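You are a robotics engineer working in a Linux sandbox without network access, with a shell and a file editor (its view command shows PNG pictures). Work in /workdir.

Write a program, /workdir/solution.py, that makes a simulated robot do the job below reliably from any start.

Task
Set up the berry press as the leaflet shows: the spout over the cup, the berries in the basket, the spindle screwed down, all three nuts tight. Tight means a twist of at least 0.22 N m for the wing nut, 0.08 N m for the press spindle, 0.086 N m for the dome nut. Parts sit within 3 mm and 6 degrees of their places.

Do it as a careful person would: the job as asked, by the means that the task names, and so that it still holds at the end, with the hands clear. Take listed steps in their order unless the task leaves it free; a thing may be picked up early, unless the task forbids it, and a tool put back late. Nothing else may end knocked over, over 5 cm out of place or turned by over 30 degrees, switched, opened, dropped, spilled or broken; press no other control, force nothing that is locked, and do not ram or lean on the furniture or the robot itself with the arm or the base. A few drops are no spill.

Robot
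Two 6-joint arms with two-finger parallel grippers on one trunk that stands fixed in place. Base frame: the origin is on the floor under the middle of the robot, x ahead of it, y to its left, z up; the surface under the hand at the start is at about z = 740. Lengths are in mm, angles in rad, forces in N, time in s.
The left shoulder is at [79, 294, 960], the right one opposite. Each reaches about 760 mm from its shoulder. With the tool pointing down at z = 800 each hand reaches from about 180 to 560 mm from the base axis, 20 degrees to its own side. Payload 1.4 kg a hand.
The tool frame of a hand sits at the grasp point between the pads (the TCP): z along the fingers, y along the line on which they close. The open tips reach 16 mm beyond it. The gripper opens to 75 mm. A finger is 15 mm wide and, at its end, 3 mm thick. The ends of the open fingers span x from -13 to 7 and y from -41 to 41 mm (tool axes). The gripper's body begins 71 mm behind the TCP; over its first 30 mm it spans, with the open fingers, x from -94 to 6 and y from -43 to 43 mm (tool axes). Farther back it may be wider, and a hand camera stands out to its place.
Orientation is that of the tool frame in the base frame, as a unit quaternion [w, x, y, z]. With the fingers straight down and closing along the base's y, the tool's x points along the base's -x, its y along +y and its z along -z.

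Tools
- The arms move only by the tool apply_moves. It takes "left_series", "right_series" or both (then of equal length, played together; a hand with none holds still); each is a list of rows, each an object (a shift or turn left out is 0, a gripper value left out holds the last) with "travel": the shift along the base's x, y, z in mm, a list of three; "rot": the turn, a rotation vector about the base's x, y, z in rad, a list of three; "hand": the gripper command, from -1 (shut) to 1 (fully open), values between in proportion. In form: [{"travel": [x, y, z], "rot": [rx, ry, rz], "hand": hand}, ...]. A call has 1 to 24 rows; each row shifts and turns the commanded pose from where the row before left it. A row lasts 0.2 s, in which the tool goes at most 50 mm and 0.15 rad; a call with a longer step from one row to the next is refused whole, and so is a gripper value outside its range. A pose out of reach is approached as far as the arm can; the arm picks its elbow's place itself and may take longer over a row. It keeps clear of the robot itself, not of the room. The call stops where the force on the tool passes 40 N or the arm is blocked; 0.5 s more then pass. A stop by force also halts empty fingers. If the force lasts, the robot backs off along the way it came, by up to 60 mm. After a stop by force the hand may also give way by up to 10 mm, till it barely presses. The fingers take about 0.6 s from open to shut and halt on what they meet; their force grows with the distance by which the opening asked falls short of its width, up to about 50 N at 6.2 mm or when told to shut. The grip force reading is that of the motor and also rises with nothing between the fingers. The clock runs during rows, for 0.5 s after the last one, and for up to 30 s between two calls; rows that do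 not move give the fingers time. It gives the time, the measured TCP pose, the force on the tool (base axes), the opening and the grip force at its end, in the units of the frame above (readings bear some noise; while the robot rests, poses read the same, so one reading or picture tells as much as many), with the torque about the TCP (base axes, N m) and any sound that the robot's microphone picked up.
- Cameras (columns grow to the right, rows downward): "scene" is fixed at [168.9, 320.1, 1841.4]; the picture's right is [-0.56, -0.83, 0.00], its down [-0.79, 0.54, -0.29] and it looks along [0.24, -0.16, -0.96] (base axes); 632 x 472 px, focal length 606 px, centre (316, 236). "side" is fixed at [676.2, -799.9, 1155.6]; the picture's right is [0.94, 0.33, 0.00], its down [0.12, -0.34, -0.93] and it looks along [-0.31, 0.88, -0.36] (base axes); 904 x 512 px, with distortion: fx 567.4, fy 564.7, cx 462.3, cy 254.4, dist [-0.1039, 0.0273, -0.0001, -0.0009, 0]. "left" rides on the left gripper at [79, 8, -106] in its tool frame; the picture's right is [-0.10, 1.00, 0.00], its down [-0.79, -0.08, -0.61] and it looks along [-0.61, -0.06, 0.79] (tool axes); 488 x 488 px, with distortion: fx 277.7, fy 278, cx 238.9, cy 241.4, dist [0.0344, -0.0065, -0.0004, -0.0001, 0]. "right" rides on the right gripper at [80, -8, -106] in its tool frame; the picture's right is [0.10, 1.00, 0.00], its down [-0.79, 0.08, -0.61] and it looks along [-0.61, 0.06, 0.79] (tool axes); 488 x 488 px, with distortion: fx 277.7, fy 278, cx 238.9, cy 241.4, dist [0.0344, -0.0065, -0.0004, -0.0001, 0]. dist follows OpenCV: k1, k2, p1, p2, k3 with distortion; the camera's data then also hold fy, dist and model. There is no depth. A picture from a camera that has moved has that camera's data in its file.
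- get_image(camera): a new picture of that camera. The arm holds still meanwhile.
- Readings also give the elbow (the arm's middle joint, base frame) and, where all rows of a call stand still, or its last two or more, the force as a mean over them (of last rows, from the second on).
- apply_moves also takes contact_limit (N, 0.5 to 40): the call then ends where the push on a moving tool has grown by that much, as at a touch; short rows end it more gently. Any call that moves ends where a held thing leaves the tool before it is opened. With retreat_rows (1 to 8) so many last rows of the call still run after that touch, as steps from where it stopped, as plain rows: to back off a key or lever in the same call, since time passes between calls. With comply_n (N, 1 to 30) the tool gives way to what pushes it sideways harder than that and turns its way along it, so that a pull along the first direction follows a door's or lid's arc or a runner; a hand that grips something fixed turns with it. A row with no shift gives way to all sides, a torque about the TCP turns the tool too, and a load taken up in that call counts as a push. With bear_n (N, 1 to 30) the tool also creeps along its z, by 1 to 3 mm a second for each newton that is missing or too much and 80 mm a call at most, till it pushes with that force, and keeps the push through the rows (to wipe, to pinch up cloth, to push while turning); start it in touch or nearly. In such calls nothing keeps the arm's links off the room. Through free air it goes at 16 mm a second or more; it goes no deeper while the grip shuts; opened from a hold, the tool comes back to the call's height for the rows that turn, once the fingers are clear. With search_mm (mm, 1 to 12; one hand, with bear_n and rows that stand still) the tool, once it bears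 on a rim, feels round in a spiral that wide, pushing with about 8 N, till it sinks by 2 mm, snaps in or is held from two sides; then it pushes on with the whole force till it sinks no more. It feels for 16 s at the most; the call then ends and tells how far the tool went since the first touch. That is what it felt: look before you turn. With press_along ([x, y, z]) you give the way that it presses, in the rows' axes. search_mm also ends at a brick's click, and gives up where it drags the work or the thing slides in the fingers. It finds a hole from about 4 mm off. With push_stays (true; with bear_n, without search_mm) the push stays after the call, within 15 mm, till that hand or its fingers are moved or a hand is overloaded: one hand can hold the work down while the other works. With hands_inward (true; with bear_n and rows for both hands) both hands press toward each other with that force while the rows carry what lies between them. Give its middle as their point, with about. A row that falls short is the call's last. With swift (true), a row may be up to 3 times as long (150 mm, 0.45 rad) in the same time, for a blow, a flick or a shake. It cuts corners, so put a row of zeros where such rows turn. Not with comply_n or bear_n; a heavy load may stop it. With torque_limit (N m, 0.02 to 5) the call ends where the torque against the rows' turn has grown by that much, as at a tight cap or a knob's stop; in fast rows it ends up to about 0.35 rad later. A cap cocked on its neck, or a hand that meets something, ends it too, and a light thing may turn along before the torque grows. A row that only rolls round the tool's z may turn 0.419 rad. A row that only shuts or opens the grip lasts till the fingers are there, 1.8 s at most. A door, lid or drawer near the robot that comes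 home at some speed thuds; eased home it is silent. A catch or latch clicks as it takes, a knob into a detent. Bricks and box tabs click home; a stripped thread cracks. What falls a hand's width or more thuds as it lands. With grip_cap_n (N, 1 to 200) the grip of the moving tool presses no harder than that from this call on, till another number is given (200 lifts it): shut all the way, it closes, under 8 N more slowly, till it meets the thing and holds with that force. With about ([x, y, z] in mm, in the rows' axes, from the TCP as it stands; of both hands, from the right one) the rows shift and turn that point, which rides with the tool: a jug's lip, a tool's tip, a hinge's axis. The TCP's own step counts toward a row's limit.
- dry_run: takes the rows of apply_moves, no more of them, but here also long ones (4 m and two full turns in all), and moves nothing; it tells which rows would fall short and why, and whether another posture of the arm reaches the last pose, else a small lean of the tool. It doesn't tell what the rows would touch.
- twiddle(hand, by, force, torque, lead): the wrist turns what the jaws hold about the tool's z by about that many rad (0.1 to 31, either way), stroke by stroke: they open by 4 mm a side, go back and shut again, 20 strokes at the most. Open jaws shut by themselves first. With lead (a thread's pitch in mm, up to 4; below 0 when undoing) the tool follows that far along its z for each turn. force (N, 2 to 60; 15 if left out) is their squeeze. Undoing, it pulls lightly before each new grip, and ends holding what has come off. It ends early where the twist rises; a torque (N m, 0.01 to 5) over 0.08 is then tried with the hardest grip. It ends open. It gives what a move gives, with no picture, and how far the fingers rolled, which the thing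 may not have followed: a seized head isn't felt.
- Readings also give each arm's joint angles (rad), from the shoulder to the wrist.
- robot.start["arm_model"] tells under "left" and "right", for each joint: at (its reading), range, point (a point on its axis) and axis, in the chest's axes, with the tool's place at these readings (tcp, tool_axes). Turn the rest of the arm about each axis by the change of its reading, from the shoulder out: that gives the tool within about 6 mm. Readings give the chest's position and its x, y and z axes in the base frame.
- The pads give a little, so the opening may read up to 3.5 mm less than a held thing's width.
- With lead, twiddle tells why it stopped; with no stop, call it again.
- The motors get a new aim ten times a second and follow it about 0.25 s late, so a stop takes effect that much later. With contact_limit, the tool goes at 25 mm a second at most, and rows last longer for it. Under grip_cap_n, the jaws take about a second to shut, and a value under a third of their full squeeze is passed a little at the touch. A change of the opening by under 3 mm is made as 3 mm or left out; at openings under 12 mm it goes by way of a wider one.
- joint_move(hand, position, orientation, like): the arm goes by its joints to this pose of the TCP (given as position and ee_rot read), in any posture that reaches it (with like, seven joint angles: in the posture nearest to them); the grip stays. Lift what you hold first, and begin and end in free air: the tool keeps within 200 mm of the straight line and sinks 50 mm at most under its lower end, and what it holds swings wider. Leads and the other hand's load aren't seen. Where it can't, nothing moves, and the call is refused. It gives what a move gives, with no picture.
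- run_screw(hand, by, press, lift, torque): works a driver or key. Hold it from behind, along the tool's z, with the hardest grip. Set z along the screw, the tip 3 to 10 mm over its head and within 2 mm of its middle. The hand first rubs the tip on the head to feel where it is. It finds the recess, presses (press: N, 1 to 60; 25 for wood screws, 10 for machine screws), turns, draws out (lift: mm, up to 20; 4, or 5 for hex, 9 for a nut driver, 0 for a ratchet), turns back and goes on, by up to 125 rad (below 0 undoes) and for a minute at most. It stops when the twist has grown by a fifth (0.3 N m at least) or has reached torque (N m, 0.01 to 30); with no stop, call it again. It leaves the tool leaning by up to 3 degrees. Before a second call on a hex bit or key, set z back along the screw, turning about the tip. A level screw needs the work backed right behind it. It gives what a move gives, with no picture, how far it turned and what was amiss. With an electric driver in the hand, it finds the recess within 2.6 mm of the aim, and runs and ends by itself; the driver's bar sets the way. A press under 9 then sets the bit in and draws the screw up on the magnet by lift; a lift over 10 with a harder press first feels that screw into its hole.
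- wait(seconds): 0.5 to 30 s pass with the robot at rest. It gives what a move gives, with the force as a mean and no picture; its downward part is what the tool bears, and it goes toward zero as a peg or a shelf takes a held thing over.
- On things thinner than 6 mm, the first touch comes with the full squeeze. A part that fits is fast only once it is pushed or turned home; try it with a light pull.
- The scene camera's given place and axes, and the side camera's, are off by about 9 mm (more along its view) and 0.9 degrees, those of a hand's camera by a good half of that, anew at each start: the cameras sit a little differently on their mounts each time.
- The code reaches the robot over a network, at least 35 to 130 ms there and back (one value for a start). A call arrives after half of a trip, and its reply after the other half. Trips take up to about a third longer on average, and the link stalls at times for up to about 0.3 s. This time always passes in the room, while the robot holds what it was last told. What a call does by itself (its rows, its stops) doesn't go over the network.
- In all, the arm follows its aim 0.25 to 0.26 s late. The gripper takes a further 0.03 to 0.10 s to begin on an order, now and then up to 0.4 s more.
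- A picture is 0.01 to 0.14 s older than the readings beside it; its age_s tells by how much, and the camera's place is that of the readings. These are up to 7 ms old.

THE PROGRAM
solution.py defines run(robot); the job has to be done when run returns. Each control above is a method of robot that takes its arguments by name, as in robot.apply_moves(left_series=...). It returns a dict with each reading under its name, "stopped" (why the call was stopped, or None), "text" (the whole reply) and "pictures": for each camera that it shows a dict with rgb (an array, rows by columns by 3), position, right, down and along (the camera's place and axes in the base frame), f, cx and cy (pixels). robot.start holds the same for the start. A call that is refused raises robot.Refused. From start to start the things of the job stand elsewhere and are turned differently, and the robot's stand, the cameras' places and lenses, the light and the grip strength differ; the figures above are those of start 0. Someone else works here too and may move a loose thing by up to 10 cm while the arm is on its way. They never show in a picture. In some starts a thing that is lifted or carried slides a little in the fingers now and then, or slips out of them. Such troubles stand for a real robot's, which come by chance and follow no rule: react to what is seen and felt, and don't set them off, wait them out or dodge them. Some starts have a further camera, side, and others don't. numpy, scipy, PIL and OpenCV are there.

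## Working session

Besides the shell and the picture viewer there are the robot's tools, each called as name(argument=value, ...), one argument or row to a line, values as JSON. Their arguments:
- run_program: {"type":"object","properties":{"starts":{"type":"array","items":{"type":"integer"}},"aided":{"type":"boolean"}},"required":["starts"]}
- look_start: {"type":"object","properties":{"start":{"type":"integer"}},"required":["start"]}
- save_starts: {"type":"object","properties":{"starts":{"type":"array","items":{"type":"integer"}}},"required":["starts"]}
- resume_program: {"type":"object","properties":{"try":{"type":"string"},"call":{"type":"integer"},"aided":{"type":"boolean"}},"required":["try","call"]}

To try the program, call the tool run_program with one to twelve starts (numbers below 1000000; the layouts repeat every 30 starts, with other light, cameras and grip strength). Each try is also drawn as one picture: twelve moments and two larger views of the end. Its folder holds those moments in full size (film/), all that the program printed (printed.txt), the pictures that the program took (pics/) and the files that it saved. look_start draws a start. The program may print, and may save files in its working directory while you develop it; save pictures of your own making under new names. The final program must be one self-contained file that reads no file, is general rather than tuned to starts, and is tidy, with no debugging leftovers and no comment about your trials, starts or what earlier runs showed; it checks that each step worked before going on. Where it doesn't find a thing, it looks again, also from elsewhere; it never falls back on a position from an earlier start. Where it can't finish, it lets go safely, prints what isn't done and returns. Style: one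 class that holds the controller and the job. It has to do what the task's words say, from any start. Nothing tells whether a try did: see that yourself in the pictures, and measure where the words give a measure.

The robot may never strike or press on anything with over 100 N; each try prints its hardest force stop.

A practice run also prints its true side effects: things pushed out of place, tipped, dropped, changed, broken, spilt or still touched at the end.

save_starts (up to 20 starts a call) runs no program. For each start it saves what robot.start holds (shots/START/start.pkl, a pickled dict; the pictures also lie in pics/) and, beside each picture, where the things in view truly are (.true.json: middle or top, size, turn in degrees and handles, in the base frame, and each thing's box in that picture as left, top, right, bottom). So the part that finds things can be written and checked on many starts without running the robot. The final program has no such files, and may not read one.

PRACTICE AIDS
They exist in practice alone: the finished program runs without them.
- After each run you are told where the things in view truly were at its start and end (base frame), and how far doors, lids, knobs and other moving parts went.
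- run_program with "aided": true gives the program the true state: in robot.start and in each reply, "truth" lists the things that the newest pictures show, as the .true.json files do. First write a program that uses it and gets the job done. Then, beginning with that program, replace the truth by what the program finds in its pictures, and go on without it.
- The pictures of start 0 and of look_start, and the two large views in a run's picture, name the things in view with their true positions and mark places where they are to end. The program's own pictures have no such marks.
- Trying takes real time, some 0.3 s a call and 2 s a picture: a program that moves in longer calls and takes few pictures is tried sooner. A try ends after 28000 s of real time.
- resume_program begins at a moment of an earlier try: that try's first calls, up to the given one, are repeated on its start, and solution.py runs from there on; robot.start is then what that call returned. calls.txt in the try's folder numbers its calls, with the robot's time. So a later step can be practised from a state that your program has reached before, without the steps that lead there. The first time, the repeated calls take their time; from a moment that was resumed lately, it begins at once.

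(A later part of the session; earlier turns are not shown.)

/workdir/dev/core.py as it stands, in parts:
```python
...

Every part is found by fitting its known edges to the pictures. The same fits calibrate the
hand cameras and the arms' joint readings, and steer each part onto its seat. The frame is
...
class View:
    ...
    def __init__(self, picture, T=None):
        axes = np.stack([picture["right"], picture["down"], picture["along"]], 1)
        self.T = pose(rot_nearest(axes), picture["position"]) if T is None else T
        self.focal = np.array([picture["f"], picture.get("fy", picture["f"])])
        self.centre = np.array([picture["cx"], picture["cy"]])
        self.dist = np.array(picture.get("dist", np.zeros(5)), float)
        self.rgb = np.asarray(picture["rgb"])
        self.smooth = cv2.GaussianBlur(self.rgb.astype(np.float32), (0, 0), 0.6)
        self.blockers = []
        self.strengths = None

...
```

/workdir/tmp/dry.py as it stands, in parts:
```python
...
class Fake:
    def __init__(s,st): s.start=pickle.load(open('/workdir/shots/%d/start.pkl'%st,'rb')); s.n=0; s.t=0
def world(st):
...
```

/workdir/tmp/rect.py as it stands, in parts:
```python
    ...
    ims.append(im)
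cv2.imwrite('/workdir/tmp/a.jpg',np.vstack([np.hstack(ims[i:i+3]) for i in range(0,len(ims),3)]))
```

run_program(
  starts=[0,4,12,22],
  aided=true,
)

```text
start 0: the program ran to its end; ended at 866 s after 477 calls; force stops 0; side effects: bp spindle is still touched; picture: runs/040_start0/film.png
truly, at the start (base frame, mm): berry press frame middle [458.0, 109.0, 830.0], turned -70.0 degrees; enamel juice cup middle [258.0, 281.0, 757.0], turned 73.0 degrees; spouted juice pan middle [501.0, 332.0, 750.0], turned 98.0 degrees; grooved drain disc middle [366.0, 301.0, 745.0], turned -105.0 degrees; perforated press basket middle [539.0, 494.0, 774.0], turned 32.0 degrees; muslin berry parcel middle [426.0, 480.0, 761.0], turned -101.0 degrees; pressing plate middle [277.0, 123.0, 756.0], turned 58.0 degrees; press yoke middle [358.0, -275.0, 750.0], turned 174.0 degrees; cross handle middle [319.0, -159.0, 745.0], turned 169.0 degrees; wing nut middle [378.0, -60.0, 750.0], turned -11.0 degrees; wing nut middle [517.0, -146.0, 750.0], turned 66.0 degrees; press spindle middle [555.0, -243.0, 751.0], turned -57.0 degrees; dome nut middle [359.0, -394.0, 750.0], turned 3.0 degrees; spindle holder middle [445.0, -110.0, 753.0], turned -90.0 degrees; leaflet middle [729.0, 320.0, 873.0], turned -90.0 degrees
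truly, at the end (base frame, mm): berry press frame middle [392.0, 195.0, 830.0], turned -46.0 degrees; enamel juice cup middle [351.0, 153.0, 769.0], turned 43.0 degrees; spouted juice pan middle [406.0, 208.0, 802.0], turned -46.0 degrees; grooved drain disc middle [418.0, 219.0, 801.0], turned -69.0 degrees; perforated press basket middle [418.0, 218.0, 830.0], turned -14.0 degrees; muslin berry parcel middle [415.0, 219.0, 827.0], turned -132.0 degrees; pressing plate middle [417.0, 219.0, 864.0], turned 121.0 degrees; press yoke middle [417.0, 219.0, 902.0], turned 135.0 degrees; cross handle middle [319.0, -159.0, 745.0], turned 169.0 degrees; wing nut middle [360.0, 276.0, 918.0], turned -21.0 degrees; wing nut middle [472.0, 162.0, 918.0], turned 33.0 degrees; press spindle middle [410.0, 212.0, 935.0], turned -148.0 degrees; dome nut middle [359.0, -394.0, 750.0], turned 3.0 degrees; leaflet middle [729.0, 320.0, 873.0], turned -90.0 degrees; spindle holder middle [445.0, -110.0, 753.0], turned -90.0 degrees

start 4: the program ran to its end; ended at 389 s after 205 calls; force stops 0; side effects: bp basket is still touched; bp berries is still touched; picture: runs/040_start4/film.png
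truly, at the start (base frame, mm): berry press frame middle [505.0, 56.0, 830.0], turned -102.0 degrees; enamel juice cup middle [302.0, 175.0, 757.0], turned 83.0 degrees; spouted juice pan middle [490.0, 283.0, 750.0], turned -2.0 degrees; grooved drain disc middle [534.0, 488.0, 745.0], turned 160.0 degrees; perforated press basket middle [376.0, 268.0, 774.0], turned -31.0 degrees; muslin berry parcel middle [423.0, 437.0, 761.0], turned -68.0 degrees; pressing plate middle [324.0, 39.0, 756.0], turned 138.0 degrees; press yoke middle [701.0, -91.0, 750.0], turned 63.0 degrees; cross handle middle [424.0, -381.0, 745.0], turned 86.0 degrees; wing nut middle [321.0, -105.0, 750.0], turned 95.0 degrees; wing nut middle [331.0, -58.0, 750.0], turned 0.0 degrees; press spindle middle [486.0, -234.0, 751.0], turned -112.0 degrees; dome nut middle [374.0, -145.0, 750.0], turned 107.0 degrees; spindle holder middle [495.0, -110.0, 753.0], turned -90.0 degrees
truly, at the end (base frame, mm): berry press frame middle [505.0, 56.0, 830.0], turned -102.0 degrees; enamel juice cup middle [446.0, 68.0, 769.0], turned 104.0 degrees; spouted juice pan middle [522.0, 52.0, 802.0], turned -102.0 degrees; grooved drain disc middle [537.0, 49.0, 801.0], turned 110.0 degrees; perforated press basket middle [537.0, 50.0, 830.0], turned -68.0 degrees; muslin berry parcel middle [534.0, 52.0, 862.0], turned -118.0 degrees; pressing plate middle [324.0, 39.0, 756.0], turned 138.0 degrees; press yoke middle [701.0, -91.0, 750.0], turned 63.0 degrees; cross handle middle [424.0, -381.0, 745.0], turned 86.0 degrees; wing nut middle [321.0, -105.0, 750.0], turned 95.0 degrees; wing nut middle [331.0, -58.0, 750.0], turned 0.0 degrees; press spindle middle [486.0, -234.0, 751.0], turned -112.0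 degrees; dome nut middle [374.0, -145.0, 750.0], turned 107.0 degrees; spindle holder middle [495.0, -110.0, 753.0], turned -90.0 degrees; leaflet middle [757.0, 295.0, 873.0], turned -91.0 degrees

start 12: the program ran to its end; ended at 296 s after 188 calls; force stops 0; side effects: none; picture: runs/040_start12/film.png
truly, at the start (base frame, mm): berry press frame middle [560.0, 46.0, 830.0], turned -95.0 degrees; enamel juice cup middle [496.0, 508.0, 757.0], turned -28.0 degrees; spouted juice pan middle [567.0, 281.0, 750.0], turned -119.0 degrees; grooved drain disc middle [337.0, 87.0, 745.0], turned 105.0 degrees; perforated press basket middle [592.0, 511.0, 774.0], turned 135.0 degrees; muslin berry parcel middle [419.0, 379.0, 761.0], turned -92.0 degrees; pressing plate middle [504.0, -310.0, 756.0], turned 87.0 degrees; press yoke middle [706.0, -267.0, 750.0], turned 137.0 degrees; cross handle middle [411.0, -157.0, 745.0], turned 59.0 degrees; wing nut middle [373.0, -13.0, 750.0], turned -25.0 degrees; wing nut middle [572.0, -321.0, 750.0], turned -13.0 degrees; press spindle middle [407.0, 139.0, 751.0], turned -160.0 degrees; dome nut middle [339.0, -350.0, 750.0], turned -113.0 degrees; spindle holder middle [545.0, -110.0, 753.0], turned -90.0 degrees
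truly, at the end (base frame, mm): berry press frame middle [560.0, 46.0, 830.0], turned -95.0 degrees; enamel juice cup middle [502.0, 50.0, 769.0], turned -44.0 degrees; spouted juice pan middle [577.0, 43.0, 802.0], turned -89.0 degrees; grooved drain disc middle [593.0, 43.0, 801.0], turned 84.0 degrees; perforated press basket middle [592.0, 511.0, 774.0], turned 135.0 degrees; muslin berry parcel middle [419.0, 379.0, 761.0], turned -92.0 degrees; pressing plate middle [504.0, -310.0, 756.0], turned 87.0 degrees; press yoke middle [706.0, -267.0, 750.0], turned 137.0 degrees; cross handle middle [411.0, -157.0, 745.0], turned 59.0 degrees; wing nut middle [373.0, -13.0, 750.0], turned -25.0 degrees; wing nut middle [572.0, -321.0, 750.0], turned -13.0 degrees; press spindle middle [407.0, 139.0, 752.0], turned -160.0 degrees; dome nut middle [339.0, -350.0, 750.0], turned -113.0 degrees

start 22: the program ran to its end; ended at 6 s after 2 calls; force stops 0; side effects: none; picture: runs/040_start22/film.png
truly, at the start (base frame, mm): berry press frame middle [617.0, -70.0, 830.0], turned -88.0 degrees; enamel juice cup middle [376.0, -58.0, 757.0], turned -147.0 degrees; spouted juice pan middle [419.0, 98.0, 750.0], turned -91.0 degrees; grooved drain disc middle [372.0, 215.0, 745.0], turned -110.0 degrees; perforated press basket middle [586.0, 161.0, 774.0], turned -3.0 degrees; muslin berry parcel middle [565.0, 334.0, 761.0], turned -116.0 degrees; pressing plate middle [446.0, -427.0, 756.0], turned -97.0 degrees; press yoke middle [727.0, -371.0, 750.0], turned 161.0 degrees; cross handle middle [555.0, -358.0, 745.0], turned 151.0 degrees; wing nut middle [481.0, -509.0, 750.0], turned -13.0 degrees; wing nut middle [463.0, -317.0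, 750.0], turned 6.0 degrees; press spindle middle [361.0, -384.0, 751.0], turned 65.0 degrees; dome nut middle [429.0, -202.0, 750.0], turned 90.0 degrees
truly, at the end (base frame, mm): berry press frame middle [617.0, -70.0, 830.0], turned -88.0 degrees; enamel juice cup middle [376.0, -58.0, 757.0], turned -147.0 degrees; spouted juice pan middle [419.0, 98.0, 750.0], turned -91.0 degrees; grooved drain disc middle [372.0, 215.0, 745.0], turned -110.0 degrees; perforated press basket middle [586.0, 161.0, 774.0], turned -3.0 degrees; muslin berry parcel middle [565.0, 334.0, 761.0], turned -116.0 degrees; pressing plate middle [446.0, -427.0, 756.0], turned -97.0 degrees; press yoke middle [727.0, -371.0, 750.0], turned 161.0 degrees; cross handle middle [555.0, -358.0, 745.0], turned 151.0 degrees; wing nut middle [481.0, -509.0, 750.0], turned -13.0 degrees; wing nut middle [463.0, -317.0, 750.0], turned 6.0 degrees; press spindle middle [361.0, -384.0, 751.0], turned 65.0 degrees; dome nut middle [429.0, -202.0, 750.0], turned 90.0 degrees
```

```bash
cd /workdir; cut -c1-170 runs/040_start22/out.txt | tail -12; echo; grep -v "see .* frame" runs/040_start12/out.txt | cut -c1-170 | tail -42; echo; grep -v "see .* frame" runs/040_start4/out.txt | cut -c1-150 | tail -32
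```

```text
   !! call 2 apply_moves stopped: stopped in row 17 (left hand): the arm was blocked (forearm on something outside); the commanded pose is now the measured one
CRASH Traceback (most recent call last):
  File "solution.py", line 1720, in run
    aided_start(j)
    ~~~~~~~~~~~^^^
  File "solution.py", line 1669, in aided_start
    for a in sorted(j.arms, key=lambda a: -a.side * a.tool()[1, 3]): j.travel(a, j.home(a))
                                                                     ~~~~~~~~^^^^^^^^^^^^^^
  File "solution.py", line 985, in travel
    raise Trouble("the %s arm was stopped: %s" % (arm.name, stopped))
<run_path>.Trouble: the left arm was stopped: stopped in row 17 (left hand): the arm was blocked (forearm on something outside); the commanded pose is now the measured on


   see 0113 pan share 0.32 chi 0.0 [-2.37  1.83 -1.74  1.34  0.64  0.13] ERR [1.12 2.16 0.18] tilt 2
   seen [-3.29 -2.56  4.62 -0.57  0.54  0.12]
   work in 0 0 [-0.53 -0.73  6.07] [ 0.7  -0.7   1.1   0.16  0.04  0.11] entry 6.3 [-7.1  3.4 -0.2]
   sink 0.805064121125838 [-3.1  1.8  2.3]
   see 0120 pan share 0.44 chi 0.0 [-1.85  1.18 -2.02  0.92  0.35  0.4 ] ERR [ 0.28  0.49 -0.18] tilt 1
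   seen [ 1.36 -1.27  0.53  0.48  0.55 -0.07]
   see 0123 pan share 0.51 chi 0.0 [ 0.67 -0.63  0.31  0.04  0.09 -0.85] ERR [-0.27  1.28  0.63] tilt 0
   SEAT pan [ 0.54  0.75  0.3   0.1   0.   -1.11]
CHECKPOINT pan_done call 123 t 198.1
PLAN disc left last lean 35 [0.44 1.15 0.8  0.69 1.6  0.06] 198.1
   see 0126 disc share 0.59 chi 5.1 [ 16.85 -11.45  -0.91   0.18   0.19  -0.07] 
   see 0128 disc share 0.57 chi 0.8 [ 0.61  2.27 -0.96  0.2   0.16 -0.17] 
   touch [-1.38  0.12  1.31]
   at grasp [-1.25  1.55  0.02  0.15 -0.22  0.19]
   gap 49.9 [-0.82  1.87  0.13  0.16 -0.22  0.19] [ 0.9 -0.3  0.4]
   see 0136 pan share 0.49 chi 0.0 [ 0.24 -0.19  0.17  0.    0.1  -0.03] 
   see 0136 disc share 0.70 chi 0.0 [-0.71  0.17 -0.58 -0.1  -0.47 -0.  ] ERR [ 1.13 -1.06  0.19] tilt 1
   line up [ 0.96  3.09 -5.38  0.97  0.94  0.55]
   work in 0 0 [ 0.75 -1.61  4.5 ] [-1.45 -2.63 -0.13 -0.07 -0.28 -0.29] entry 6.8 [-6.6  3.5  2.3]
   see 0139 pan share 0.51 chi 0.0 [-1.35 -0.05  0.14  0.04  0.05 -0.04] 
   see 0139 disc share 0.60 chi 0.0 [-0.96  0.18 -0.35  0.04 -0.57  0.  ] ERR [ 0.56 -1.18  0.38] tilt 0
   seen [ 0.05 -0.29  0.46 -0.05 -0.38 -0.06]
   see 0142 disc share 0.76 chi 0.0 [ 1.03 -0.56 -0.56  0.14 -0.04  0.  ] ERR [ 1.46 -1.44 -0.66] tilt 0
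   SEAT disc [ 0.43  1.1  -0.57  0.14  0.    0.  ]
CHECKPOINT disc_done call 142 t 227.5
PLAN basket left last lean 35 [0.44 1.16 0.63 0.84 1.61 0.06] 227.5
   see 0146 basket share 0.33 chi 7.7 [ 23.8  -15.23   0.81   0.09  -0.08   0.08] 
TROUBLE the basket is not where it was call 146
   MOVED basket [592.   511.     2.36]
PLAN basket left last lean 35 [0.44 1.16 0.63 0.84 1.61 0.06] 247.0
   see 0157 basket share 0.24 chi 7.3 [ 23.33 -13.63   1.28  -0.02  -0.21  -0.36] 
TROUBLE the basket is not where it was call 157
   MOVED basket [592.   511.     2.36]
PLAN basket left last lean 35 [0.44 1.16 0.63 0.84 1.61 0.06] 263.2
   see 0168 basket share 0.24 chi 7.4 [ 22.75 -13.61   1.6    0.05  -0.28  -0.21] 
TROUBLE the basket is not where it was call 168
   MOVED basket [592.   511.     2.36]
PLAN basket left last lean 35 [0.44 1.16 0.63 0.84 1.61 0.06] 279.4
   see 0179 basket share 0.23 chi 7.5 [ 24.75 -13.66   0.34  -0.01  -0.06  -0.17] 
TROUBLE the basket is not where it was call 179
   MOVED basket [592.   511.     2.36]
GAVE UP basket

   see 0197 berries share 0.30 chi 0.0 [ 0.15 -0.1   0.57 -0.12  0.25 -0.  ] ERR [-2.42  1.1   1.65] tilt 2
   seen [-5.21  0.75 37.89  0.86  2.38 -0.31]
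   work in -2.5 2.2 [-1.33  4.7  50.59] [-4.51  5.36 38.41  0.86  1.7   0.12] entry 58 [-2.8  1.4 -0.5]
   sink 3.8878197850174274 [ 3.6 -1.9  4.8]
   see 0204 basket share 0.63 chi 0.0 [ 0.44  1.32  0.21 -0.23  0.05  0.  ] 
   see 0204 berries share 0.34 chi 0.0 [-0.23  0.16  0.51 -0.04 -0.01  0.  ] ERR [-2.52  1.19  1.7 ] tilt 3
   seen [-5.03  4.45 37.88  1.14  1.04  0.19]
TROUBLE the berries does not go in call 204
CRASH Traceback (most recent call last):
  File "solution.py", line 1709, in steps
    j.mount(part); break
    ~~~~~~~^^^^^^
  File "solution.py", line 1555, in mount
    self.work_in(arm, yaw)
    ~~~~~~~~~~~~^^^^^^^^^^
  File "solution.py", line 1294, in work_in
    raise Trouble("the %s does not go in" % part.name)
<run_path>.Trouble: the berries does not go in

During handling of the above exception, another exception occurred:

Traceback (most recent call last):
  File "solution.py", line 1723, in run
    steps(j, ORDER)
    ~~~~~^^^^^^^^^^
  File "solution.py", line 1711, in steps
    print('TROUBLE', t, 'call', j.robot.n); j.recover(part)
                                            ~~~~~~~~~^^^^^^
  File "solution.py", line 1584, in recover
    raise Trouble("still holding")
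<run_path>.Trouble: still holding
```

View /workdir/runs/040_start22/film.png

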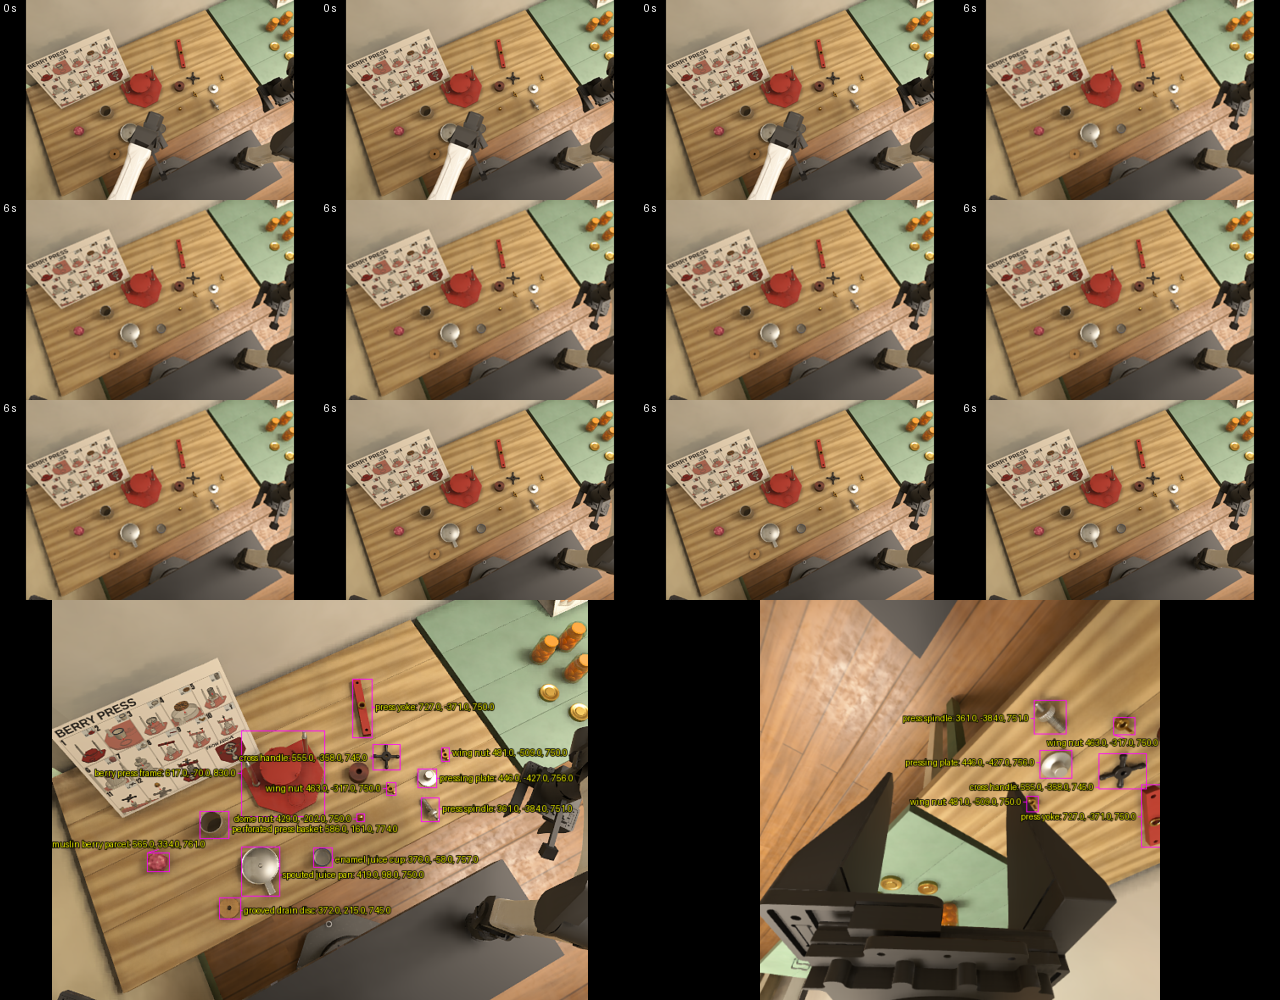

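```bash
cd /workdir && grep -v "see .* frame" runs/040_start0/out.txt | cut -c1-150 | awk '/plate_done/{f=1} f' | grep -v "land\|regrip\|stroke -\?[0-9]* -\?[0-9]* 0.0. None" | head -150
```

```text
CHECKPOINT plate_done call 126 t 212.3
PULLS [478.21 127.26  -1.19] [('left', -80.0, 144, np.float64(140.0))] []
   draw -0 [-3.84  2.57 10.  ] [-13.34   7.86  -0.  ] [ 6.2 -4.9 -8.9]
   draw 1 [-7.3   4.86 10.  ] [-12.04   6.91  -0.  ] [ 11.3  -6.  -12.9]
   draw 5 [-10.05   6.73  10.  ] [-9.5   5.76 -0.  ] [ 11.6  -8.3 -11.4]
   draw 11 [-12.06   8.24  10.  ] [-6.6  5.2 -0. ] [10.1 -7.8 -2.6]
   draw 22 [-12.87   9.15  10.  ] [-1.92  4.11 -0.  ] [ 11.8 -10.9  -1.5]
   draw 33 [-13.58  10.15  10.  ] [-1.19  4.95 -0.  ] [ 11.5 -10.8  -2.4]
   draw 45 [-14.14  11.05  10.  ] [-0.71  4.61 -0.  ] [ 11.6 -12.1  -1.6]
   draw 58 [-14.36  11.63  10.  ] [ 0.23  3.26 -0.  ] [ 12.6 -12.1  -1.1]
   draw 71 [-14.78  12.25  10.  ] [-0.64  3.13 -0.  ] [ 14.8 -12.7  -1.2]
   draw 86 [-14.7   12.41  10.  ] [ 0.81  1.24 -0.  ] [ 12.5 -12.   -0.2]
   draw 103 [-14.04  11.99  10.  ] [ 2.35 -1.22 -0.  ] [14.3 -9.5 -0.5]
   draw 119 [-14.04  11.85  10.  ] [-0.32 -0.89 -0.  ] [  9.9 -10.    0.8]
   draw 136 [-13.48  11.22  10.  ] [ 1.32 -2.82 -0.  ] [13.4 -8.8 -0.1]
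PLAN yoke right [350.  30. 740.] lean 15 [0.71 1.05 1.13 0.76 1.76 0.74] 242.3
   see 0153 yoke share 0.88 chi 1.0 [-4.11  5.61 -0.69  0.07  0.09  1.48] 
   touch [-0.02 -0.01  0.14]
   at grasp [-1.02  0.53  0.   -0.39  0.07  0.16]
   gap 23.8 [-1.33  0.43  0.79 -0.37  0.18  0.05] [ 0.5 -0.4  0.7]
   see 0159 yoke share 0.40 chi 0.0 [ 0.78 -0.06 -0.11  0.    0.02 -0.01] ERR [-6.12  1.29 12.64] tilt 10
   put [ 3.92  4.52  3.5   1.25 -0.92 -0.23] [-2.9 -4.2 -0.5]
PLAN yoke left last lean 15 [ 0.22  0.26  1.79  0.81  1.41 -0.58] 267.8
   see 0167 yoke share 0.82 chi 1.1 [ 0.72 -6.32  0.82 -0.12 -0.13 -0.26] 
   touch [ 0.13 -0.01 -0.19]
   at grasp [-1.02 -0.18  0.    0.03  0.18  0.  ]
   gap 23.8 [-0.24  0.01  1.19  0.03  0.19  0.  ] [-0.3  0.8  1.2]
   see 0173 yoke share 0.77 chi 0.0 [-0.57  0.52  0.8   0.08  0.13 -0.04] ERR [ 0.86 -0.3  -0.09] tilt 0
   line up [-1.47  1.9   0.8   0.19 -0.01  0.28]
   work in 0 0 [ 2.56 -0.49 28.41] [ 0.46 -1.37 20.34  0.16  1.38 -0.41] entry 27.900000000000006 [ 1.3  0.  -3.6]
   sink 0.383485343752227 [ 3.8 -0.4  0.5]
   see 0178 yoke share 0.78 chi 0.0 [-0.45  0.28  0.75 -1.01 -0.62  0.16] ERR [ 0.68 -0.16 -0.03] tilt 1
   seen [ 1.33 -0.66  0.17 -0.93  0.77  0.19]
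   see 0181 yoke share 0.84 chi 0.0 [ 0.76 -0.39  0.72  0.19  0.17  0.14] ERR [0.23 0.18 1.52] tilt 0
   SEAT yoke [0.82 0.25 0.72 0.25 0.   0.25]
CHECKPOINT yoke_done call 181 t 307.4
PLAN wing 1 left last lean 15 [ 0.08 -0.01  2.01  0.83  1.56  0.04] 307.4
   see 0184 wing 1 share 0.75 chi 1.1 [-9.42  3.18 -0.37  0.01  0.05  0.86] 
   touch [-1.07  0.23  1.85]
   at grasp [ 1.13 -0.98  0.   -0.14 -0.09 -0.07]
   gap 16.8 [ 1.9  -0.79  1.17 -0.25 -0.07 -0.08] [-0.4  1.6  0.4]
   see 0189 wing 1 share 0.71 chi 0.0 [-0.11 -0.13 -0.16 -0.51  0.15 -0.18] ERR [ 0.82 -0.29  0.49] tilt 0
   line up [ 0.48  1.    0.76  0.47 -0.33  0.35]
   work in 0 0 [ 1.09 -0.24  8.16] [ 0.7  -1.36  6.49  0.07  0.64  0.28] entry 12.4 [ 2.6 -0.5  2.6]
   see 0192 wing 1 share 0.72 chi 0.0 [ 0.14 -0.13 -0.05  0.    0.4  -1.29] ERR [ 1.89  0.49 -0.08] tilt 0
   seen [ 1.66 -0.27  7.07  0.46  0.76 -0.76]
   pull 1.3637266242819805
SCREW wing 1 left lean -15 -85.81141105640343 139.18858894359656
   stroke -63 -63 0.1 None -0.12457890954749473
   !! call 269 apply_moves stopped: stopped in row 12 (left hand): the torque grew by the amount asked; the commanded pose is now the measured one
   stroke -1 -63 -0.18 stopped in row 12 (left hand): the torque grew by the amount asked; th -0.1386734459337049
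      step 0.14
      step 0.35
      step 0.38
      step 0.42
      step 0.45
      step 0.53
      step 0.61
   see 0280 wing 1 share 0.47 chi 0.0 [ 0.11 -0.05  0.92  0.26  0.13  0.97] ERR [0.49 0.57 2.  ] tilt 0
   SEAT wing 1 [ 0.11  0.04  1.15  0.29  0.   -0.  ]
   count 0.2273026565098064
CHECKPOINT wing 1_done call 280 t 490.8
PLAN wing 2 right last lean 42 [0.86 0.95 0.74 0.7  1.63 0.08] 490.8
   see 0284 wing 2 share 0.72 chi 3.2 [-12.43   5.33  -2.    -0.13   0.3    1.32] 
   touch [-0.22 -0.73  0.63]
   at grasp [-0.29 -0.03  0.   -0.06  0.08 -0.12]
   gap 16.8 [ 0.41 -0.51  1.09  0.03  0.01 -0.23] [ 1.2  0.3 -0.2]
   see 0289 wing 2 share 0.69 chi 0.0 [ 1.19  1.64  0.42 -0.09 -0.38  0.31] ERR [0.55 0.79 1.81] tilt 1
   line up [-1.07  0.74  4.32  1.13 -0.03 -0.43]
   work in 0 0 [ 0.73  0.31 10.06] [-0.36  0.7   8.78 -0.12  0.17  0.37] entry 12.4 [5.5 5.6 4.2]
   sink 0.6818459113256949 [5.5 4.5 4.4]
   see 0294 wing 2 share 0.72 chi 0.0 [ 1.32  1.92  0.61  0.36 -0.51  0.25] ERR [1.04 0.55 1.35] tilt 0
   seen [ 0.5   0.92  8.48  0.14 -0.16  0.3 ]
   pull 3.8407001251116526
SCREW wing 2 left lean -15 -153.3008921600381 71.6991078399619
   stroke -131 -131 0.1 None -2.165145175466705
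   stroke -131 -131 0.1 None -3.1646544217679775
   !! call 375 apply_moves stopped: stopped in row 5 (left hand): the torque grew by the amount asked; the commanded pose is now the measured one
   stroke 1 -131 -0.12 stopped in row 5 (left hand): the torque grew by the amount asked; the -2.345409705383645
      step 0.24
      step 0.25
      step 0.32
      step 0.44
      step 0.45
      step 0.48
      step 0.57
   see 0386 wing 2 share 0.52 chi 0.0 [ 0.11 -0.08 -0.01 -0.12  0.16  1.8 ] ERR [ 0.7  -0.47  1.08] tilt 0
   SEAT wing 2 [0.14 0.02 0.23 0.21 0.   0.  ]
   count 0.23329575263167612
CHECKPOINT wing 2_done call 386 t 696.5
PLAN spindle right [ 500.  -203.   746.5] lean 15 [ 0.09  0.88  1.45  0.78  1.33 -1.43] 696.5
   see 0389 spindle share 0.35 chi 7.6 [-4.21 29.54  0.31  0.04 -0.04 15.16] 
   see 0391 spindle share 0.38 chi 4.8 [-10.57  10.8    0.14   0.01  -0.01  18.6 ] 
   see 0393 spindle share 0.40 chi 0.2 [-0.32  1.74  0.35  0.03 -0.06  3.06] 
   touch [ 0.43  1.16 -1.32]
   at grasp [ 0.17 -0.09  0.39 -0.12 -0.23 -0.13]
   gap 24.6 [-0.52 -0.5   0.9  -0.1  -0.06 -0.17] [ 0.4 -0.2  0.8]
   see 0401 spindle share 0.28 chi 0.0 [0.89 0.31 0.13 0.02 0.33 0.01] ERR [-0.19 21.32  0.86] tilt 82
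   put [ 0.8   1.31 -1.21  0.03  0.23  0.06] [-0.4  0.6  4.9]
PLAN spindle right last lean 57 [ 0.96  0.76  1.16  0.23  1.51 -0.01] 728.8
   see 0407 spindle share 0.42 chi 1.0 [ 5.52  3.34 -0.09  0.01 -0.02  4.09] 
   touch [-0.06 -0.13  1.02]
   at grasp [-1.26 -0.    0.    0.07 -0.05 -0.01]
   gap 26.7 [-2.23 -0.51  1.12  0.24  0.33 -0.18] [-0.8  0.   0.1]
   see 0413 yoke share 0.68 chi 0.0 [ 1.14  1.6   1.88  0.05  0.11 -0.22] 
   see 0413 spindle share 0.25 chi 0.0 [ 0.1  -0.56 -0.36  0.34  0.61  0.  ] ERR [ -4.12  -4.91 -17.45] tilt 158
   line up [ 5.39  1.82  1.33 -0.17 -0.87 -0.45]
   see 0415 yoke share 0.69 chi 0.0 [-0.    0.23  1.38  0.15  0.18 -0.44] 
   see 0415 spindle share 0.29 chi 0.0 [ 0.33  0.1   0.19  0.31  0.73 -0.  ] ERR [ -4.41  -3.76 -17.3 ] tilt 158
   line up [ 1.8   0.51  3.16  0.44 -0.82  0.05]
   work in 0 0 [-1.53 -1.4  23.06] [ -8.39 -10.97   0.65  -3.98   2.79   0.02] entry 32.2 [2.9 3.5 1.9]
   see 0418 yoke share 0.75 chi 0.0 [-0.72 -0.49  2.25  0.22 -0.06  0.04] 
   see 0418 spindle share 0.26 chi 0.0 [ 0.29 -0.09  0.    0.1   0.65 -0.  ] ERR [ -5.5   -5.67 -17.68] tilt 153
   seen [ -5.42 -11.28  -0.26  -4.57   2.46  -0.12]
   work in 0 0 [ 0.11 -0.75 25.62] [ -6.05 -10.61  -0.07  -4.     2.79  -0.15] entry 32.2 [ 3.   4.1 -0.3]
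   see 0423 yoke share 0.85 chi 0.0 [-0.34 -1.36  2.44  0.13 -0.12 -0.01] 
   see 0423 spindle share 0.25 chi 0.0 [-0.32  0.28 -0.07 -0.57 -0.76  0.  ] ERR [ -4.61  -5.03 -18.2 ] tilt 155
   seen [-7.45 -8.33 -0.76 -4.69  1.46 -0.21]
   work in 0 0 [-0.09 -0.01 27.55] [-7.17 -9.39 -0.91 -4.57  2.99  0.46] entry 32.2 [ 2.5  3.2 -0.4]
   see 0428 yoke share 0.86 chi 0.0 [-0.07 -0.07  2.56  0.08 -0.15  0.04] 
   see 0428 spindle share 0.28 chi 0.0 [-0.45  0.01 -0.   -0.47 -0.81  0.  ] ERR [ -5.07  -5.37 -17.71] tilt 154
   seen [-7.47 -9.63 -0.32 -4.45  2.92  0.5 ]
   work in 2 0 [ 1.2   1.08 26.4 ] [-5.97 -9.42 -0.26 -4.16  2.83 -0.21] entry 32.2 [3.4 4.  0. ]
   see 0433 yoke share 0.84 chi 0.0 [-0.04  0.01  2.48  0.08 -0.12 -0.07] 
   see 0433 spindle share 0.27 chi 0.0 [ 0.11  0.45  0.02 -0.92 -0.85  0.  ] ERR [ -3.85  -4.42 -17.98] tilt 154
   seen [-5.26 -8.66 -0.5  -4.67  2.82 -0.25]
   work in -2 0 [-1.6  -1.29 26.98] [ -7.68 -10.35  -0.87  -4.27   2.84   0.39] entry 32.2 [ 0.4  0.6 -0.3]
   see 0438 yoke share 0.85 chi 0.0 [ 0.04 -0.03  2.49  0.07 -0.11 -0.04] 
   see 0438 spindle share 0.30 chi 0.0 [-0.07  0.22 -0.02 -0.72 -0.95  0.  ] ERR [ -4.6   -4.42 -18.08] tilt 154
   seen [ -7.98 -10.79  -0.66  -4.02   2.76   0.45]
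   work in 0 2 [-2.1  -0.14 24.48] [-7.99 -8.79 -0.89 -4.01  2.73  0.15] entry 32.2 [ 3.7  4.6 -0.1]
   see 0443 yoke share 0.85 chi 0.0 [-0.01 -0.07  2.47  0.08 -0.12  0.  ] 
   see 0443 spindle share 0.31 chi 0.0 [0.37 0.2  0.03 0.32 1.35 0.  ] ERR [ -2.4   -5.12 -18.57] tilt 154
   seen [-5.33 -9.68 -1.05 -3.01  5.    0.21]
   work in 0 -2 [ 1.84 -1.28 26.28] [ -5.05 -10.96  -0.66  -4.22   2.68   0.17] entry 32.2 [ 2.4  3.2 -0.5]
   see 0448 yoke share 0.85 chi 0.0 [ 0.24  0.09  2.54  0.08 -0.1   0.21] 
   see 0448 spindle share 0.28 chi 0.0 [ 0.86  0.64  0.09  0.11  1.11 -0.  ] ERR [ -1.32  -5.04 -18.15] tilt 155
   seen [ -5.03 -10.38  -0.62  -4.43   2.42   0.18]
   work in 0 0 [-0.35 -0.16 27.21] [-7.05 -9.95 -0.13 -4.01  2.73 -0.08] entry 32.2 [4.8 6.  1.2]
   see 0453 yoke share 0.86 chi 0.0 [-0.01  0.06  2.5   0.14 -0.09  0.  ] 
   see 0453 spindle share 0.32 chi 0.0 [-0.28  0.17 -0.04 -0.68 -0.92  0.  ] ERR [ -3.58  -5.15 -18.11] tilt 155
   seen [-9.69 -9.5  -0.67 -4.85  0.76 -0.18]
   work in 2.5 2.2 [-1.66  2.15 27.17] [-6.64 -8.21 -0.97 -4.23  2.88 -0.51] entry 32.2 [4.5 7.1 0.2]
   see 0458 yoke share 0.84 chi 0.0 [-0.07  0.03  2.46  0.08 -0.11 -0.  ] 
   see 0458 spindle share 0.31 chi 0.0 [-0.52  0.15  0.3  -0.5  -0.83 -0.  ] ERR [ -4.45  -5.19 -18.21] tilt 155
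   seen [-7.06 -8.71 -0.83 -4.02  3.03 -0.48]
   work in -2.5 -2.2 [ 0.56 -3.2  27.06] [ -7.14 -12.21  -0.66  -4.21   2.75   0.5 ] entry 32.2 [ 5.   6.3 -0.4]
   see 0463 yoke share 0.86 chi 0.0 [-0.14 -0.15  2.4   0.1  -0.09 -0.07] 
   see 0463 spindle share 0.30 chi 0.0 [ 0.83  0.48  0.13  0.21  0.98 -0.  ] ERR [ -1.95  -4.84 -17.96] tilt 155
   seen [ -3.95 -12.33  -0.42  -3.51   4.59   0.58]
```

```bash
cd /workdir && ls shots/*/pics/*side.png | tr '\n' ' '; cat runs/040_start22/printed.txt | head; python3 - <<'E'
import cv2,numpy as np,glob,pickle
ims=[]
for st in (0,22,12,1,29,6,25,10,4,3):
    f=glob.glob('shots/%d/pics/*side.png'%st)
    if f:
        im=cv2.imread(f[0]); im=cv2.resize(im,(800,int(im.shape[0]*800/im.shape[1])))[:450]; im=np.vstack([im,np.zeros((450-len(im),800,3),np.uint8)]); cv2.putText(im,str(st),(5,20),0,0.7,(255,255,255),2); ims.append(im)
ims=ims[:4]
cv2.imwrite('tmp/a.jpg',np.vstack([np.hstack(ims[i:i+2]) for i in range(0,len(ims)//2*2,2)]))
for st in range(30):
    s=pickle.load(open('shots/%d/start.pkl'%st,'rb')); print(st,np.round(s['left_position']),np.round(s['right_position']),np.round(s['pictures']['scene']['position']),np.round(s['pictures']['side']['position']) if 'side' in s['pictures'] else '')
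E
```

```text
shots/0/pics/000_side.png shots/1/pics/000_side.png shots/10/pics/000_side.png shots/11/pics/000_side.png shots/12/pics/000_side.png shots/13/pics/000_side.png shots/14/pics/000_side.png shots/15/pics/000_side.png shots/16/pics/000_side.png shots/17/pics/000_side.png shots/18/pics/000_side.png shots/19/pics/000_side.png shots/2/pics/000_side.png shots/20/pics/000_side.png shots/21/pics/000_side.png shots/22/pics/000_side.png shots/23/pics/000_side.png shots/24/pics/000_side.png shots/25/pics/000_side.png shots/26/pics/000_side.png shots/27/pics/000_side.png shots/28/pics/000_side.png shots/29/pics/000_side.png shots/3/pics/000_side.png shots/4/pics/000_side.png shots/5/pics/000_side.png shots/6/pics/000_side.png shots/7/pics/000_side.png shots/8/pics/000_side.png shots/9/pics/000_side.png 0 [340. 200. 974.] [ 310. -121.  973.] [ 169.  320. 1841.] [ 676. -800. 1156.]
1 [321. 447. 972.] [ 315. -347.  968.] [ 363.  510. 2293.] [ 806. -620. 1212.]
2 [ 275.  189. 1016.] [ 317. -102.  975.] [ -44.  212. 1884.] [  225. -1207.  1140.]
3 [295. 410. 972.] [ 310. -243.  974.] [ 178.  149. 1844.] [ 728. -823. 1073.]
4 [ 321.  227. 1010.] [322. -94. 974.] [ 278.  248. 2207.] [  46. -816. 1067.]
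5 [284. 427. 971.] [ 345. -194.  974.] [ 397.  159. 1883.] [   8. -825. 1076.]
6 [311. 121. 974.] [ 270. -453. 1026.] [  48.  342. 2194.] [ -180. -1086.  1463.]
7 [302. 138. 974.] [ 261.  -85. 1002.] [ 665. -153. 1881.] [  56. -862. 1180.]
8 [284. 430. 971.] [ 317. -234.  974.] [ 698. -296. 1837.] [   49. -1202.  1137.]
9 [ 300.  146. 1000.] [ 310. -130.  976.] [ 163.  380. 1832.] [ -42. -801. 1096.]
10 [320.  95. 976.] [ 318. -232. 1015.] [ 724. -813. 1855.] [ 224. -875. 1098.]
11 [271.  44. 974.] [ 266. -290.  972.] [ 600.  -44. 1830.] [  42.  172. 2124.]
12 [314. 102. 975.] [ 323. -227.  973.] [ 168.  152. 1911.] [ -74. -776. 1075.]
13 [294. 413. 972.] [ 326. -221. 1006.] [ 149.  212. 1831.] [  60. -842. 1071.]
14 [242. 486. 972.] [ 280. -436.  993.] [  40. -246. 2156.] [ 576. -843. 1251.]
15 [336. 205. 974.] [ 318. -100.  975.] [  27.   16. 1480.] [ 754. -726. 1212.]
16 [288. 421. 974.] [ 230. -496. 1002.] [  19.  -28. 1830.] [  212. -1328.  1117.]
17 [298. 406. 971.] [ 303. -251. 1005.] [  16. -269. 2180.] [  -12. -1264.  1294.]
18 [342. 198. 974.] [ 257.  -94. 1015.] [ 704.  -26. 2208.] [  -70. -1156.  1127.]
19 [299. 151. 974.] [ 306. -140.  976.] [ 655. -314. 2186.] [ -30.  116. 2186.]
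20 [300. 399. 992.] [ 313. -312. 1019.] [   6.   32. 2210.] [ -11. -847. 1251.]
21 [258. 464. 968.] [ 313. -106.  975.] [ 162. -107. 1860.] [  16. -790. 1154.]
22 [272.  32. 975.] [ 198. -523.  994.] [ 226.   15. 1841.] [ -146. -1203.  1127.]
23 [305. 134. 974.] [ 268. -460.  973.] [ 191.  301. 1852.] [ 506. -883. 1169.]
24 [339. 195. 974.] [262. -73. 975.] [ 518.   24. 1984.] [ -59. -209. 2223.]
25 [294. 150. 974.] [ 313. -119.  974.] [  21.   19. 1475.] [  96. -714. 1205.]
26 [ 317.  238. 1029.] [269. -43. 975.] [ 647.  142. 1897.] [ -44. -686. 1156.]
27 [337. 208. 974.] [265. -68. 974.] [  23.   11. 1476.] [  646. -1088.  1309.]
28 [ 270.  450. 1007.] [ 311. -118.  975.] [ 146.  190. 1825.] [ 464. -872. 1171.]
29 [283. 429. 971.] [ 322. -226.  973.] [ 330.  180. 1842.] [ 207. -861. 1200.]
```

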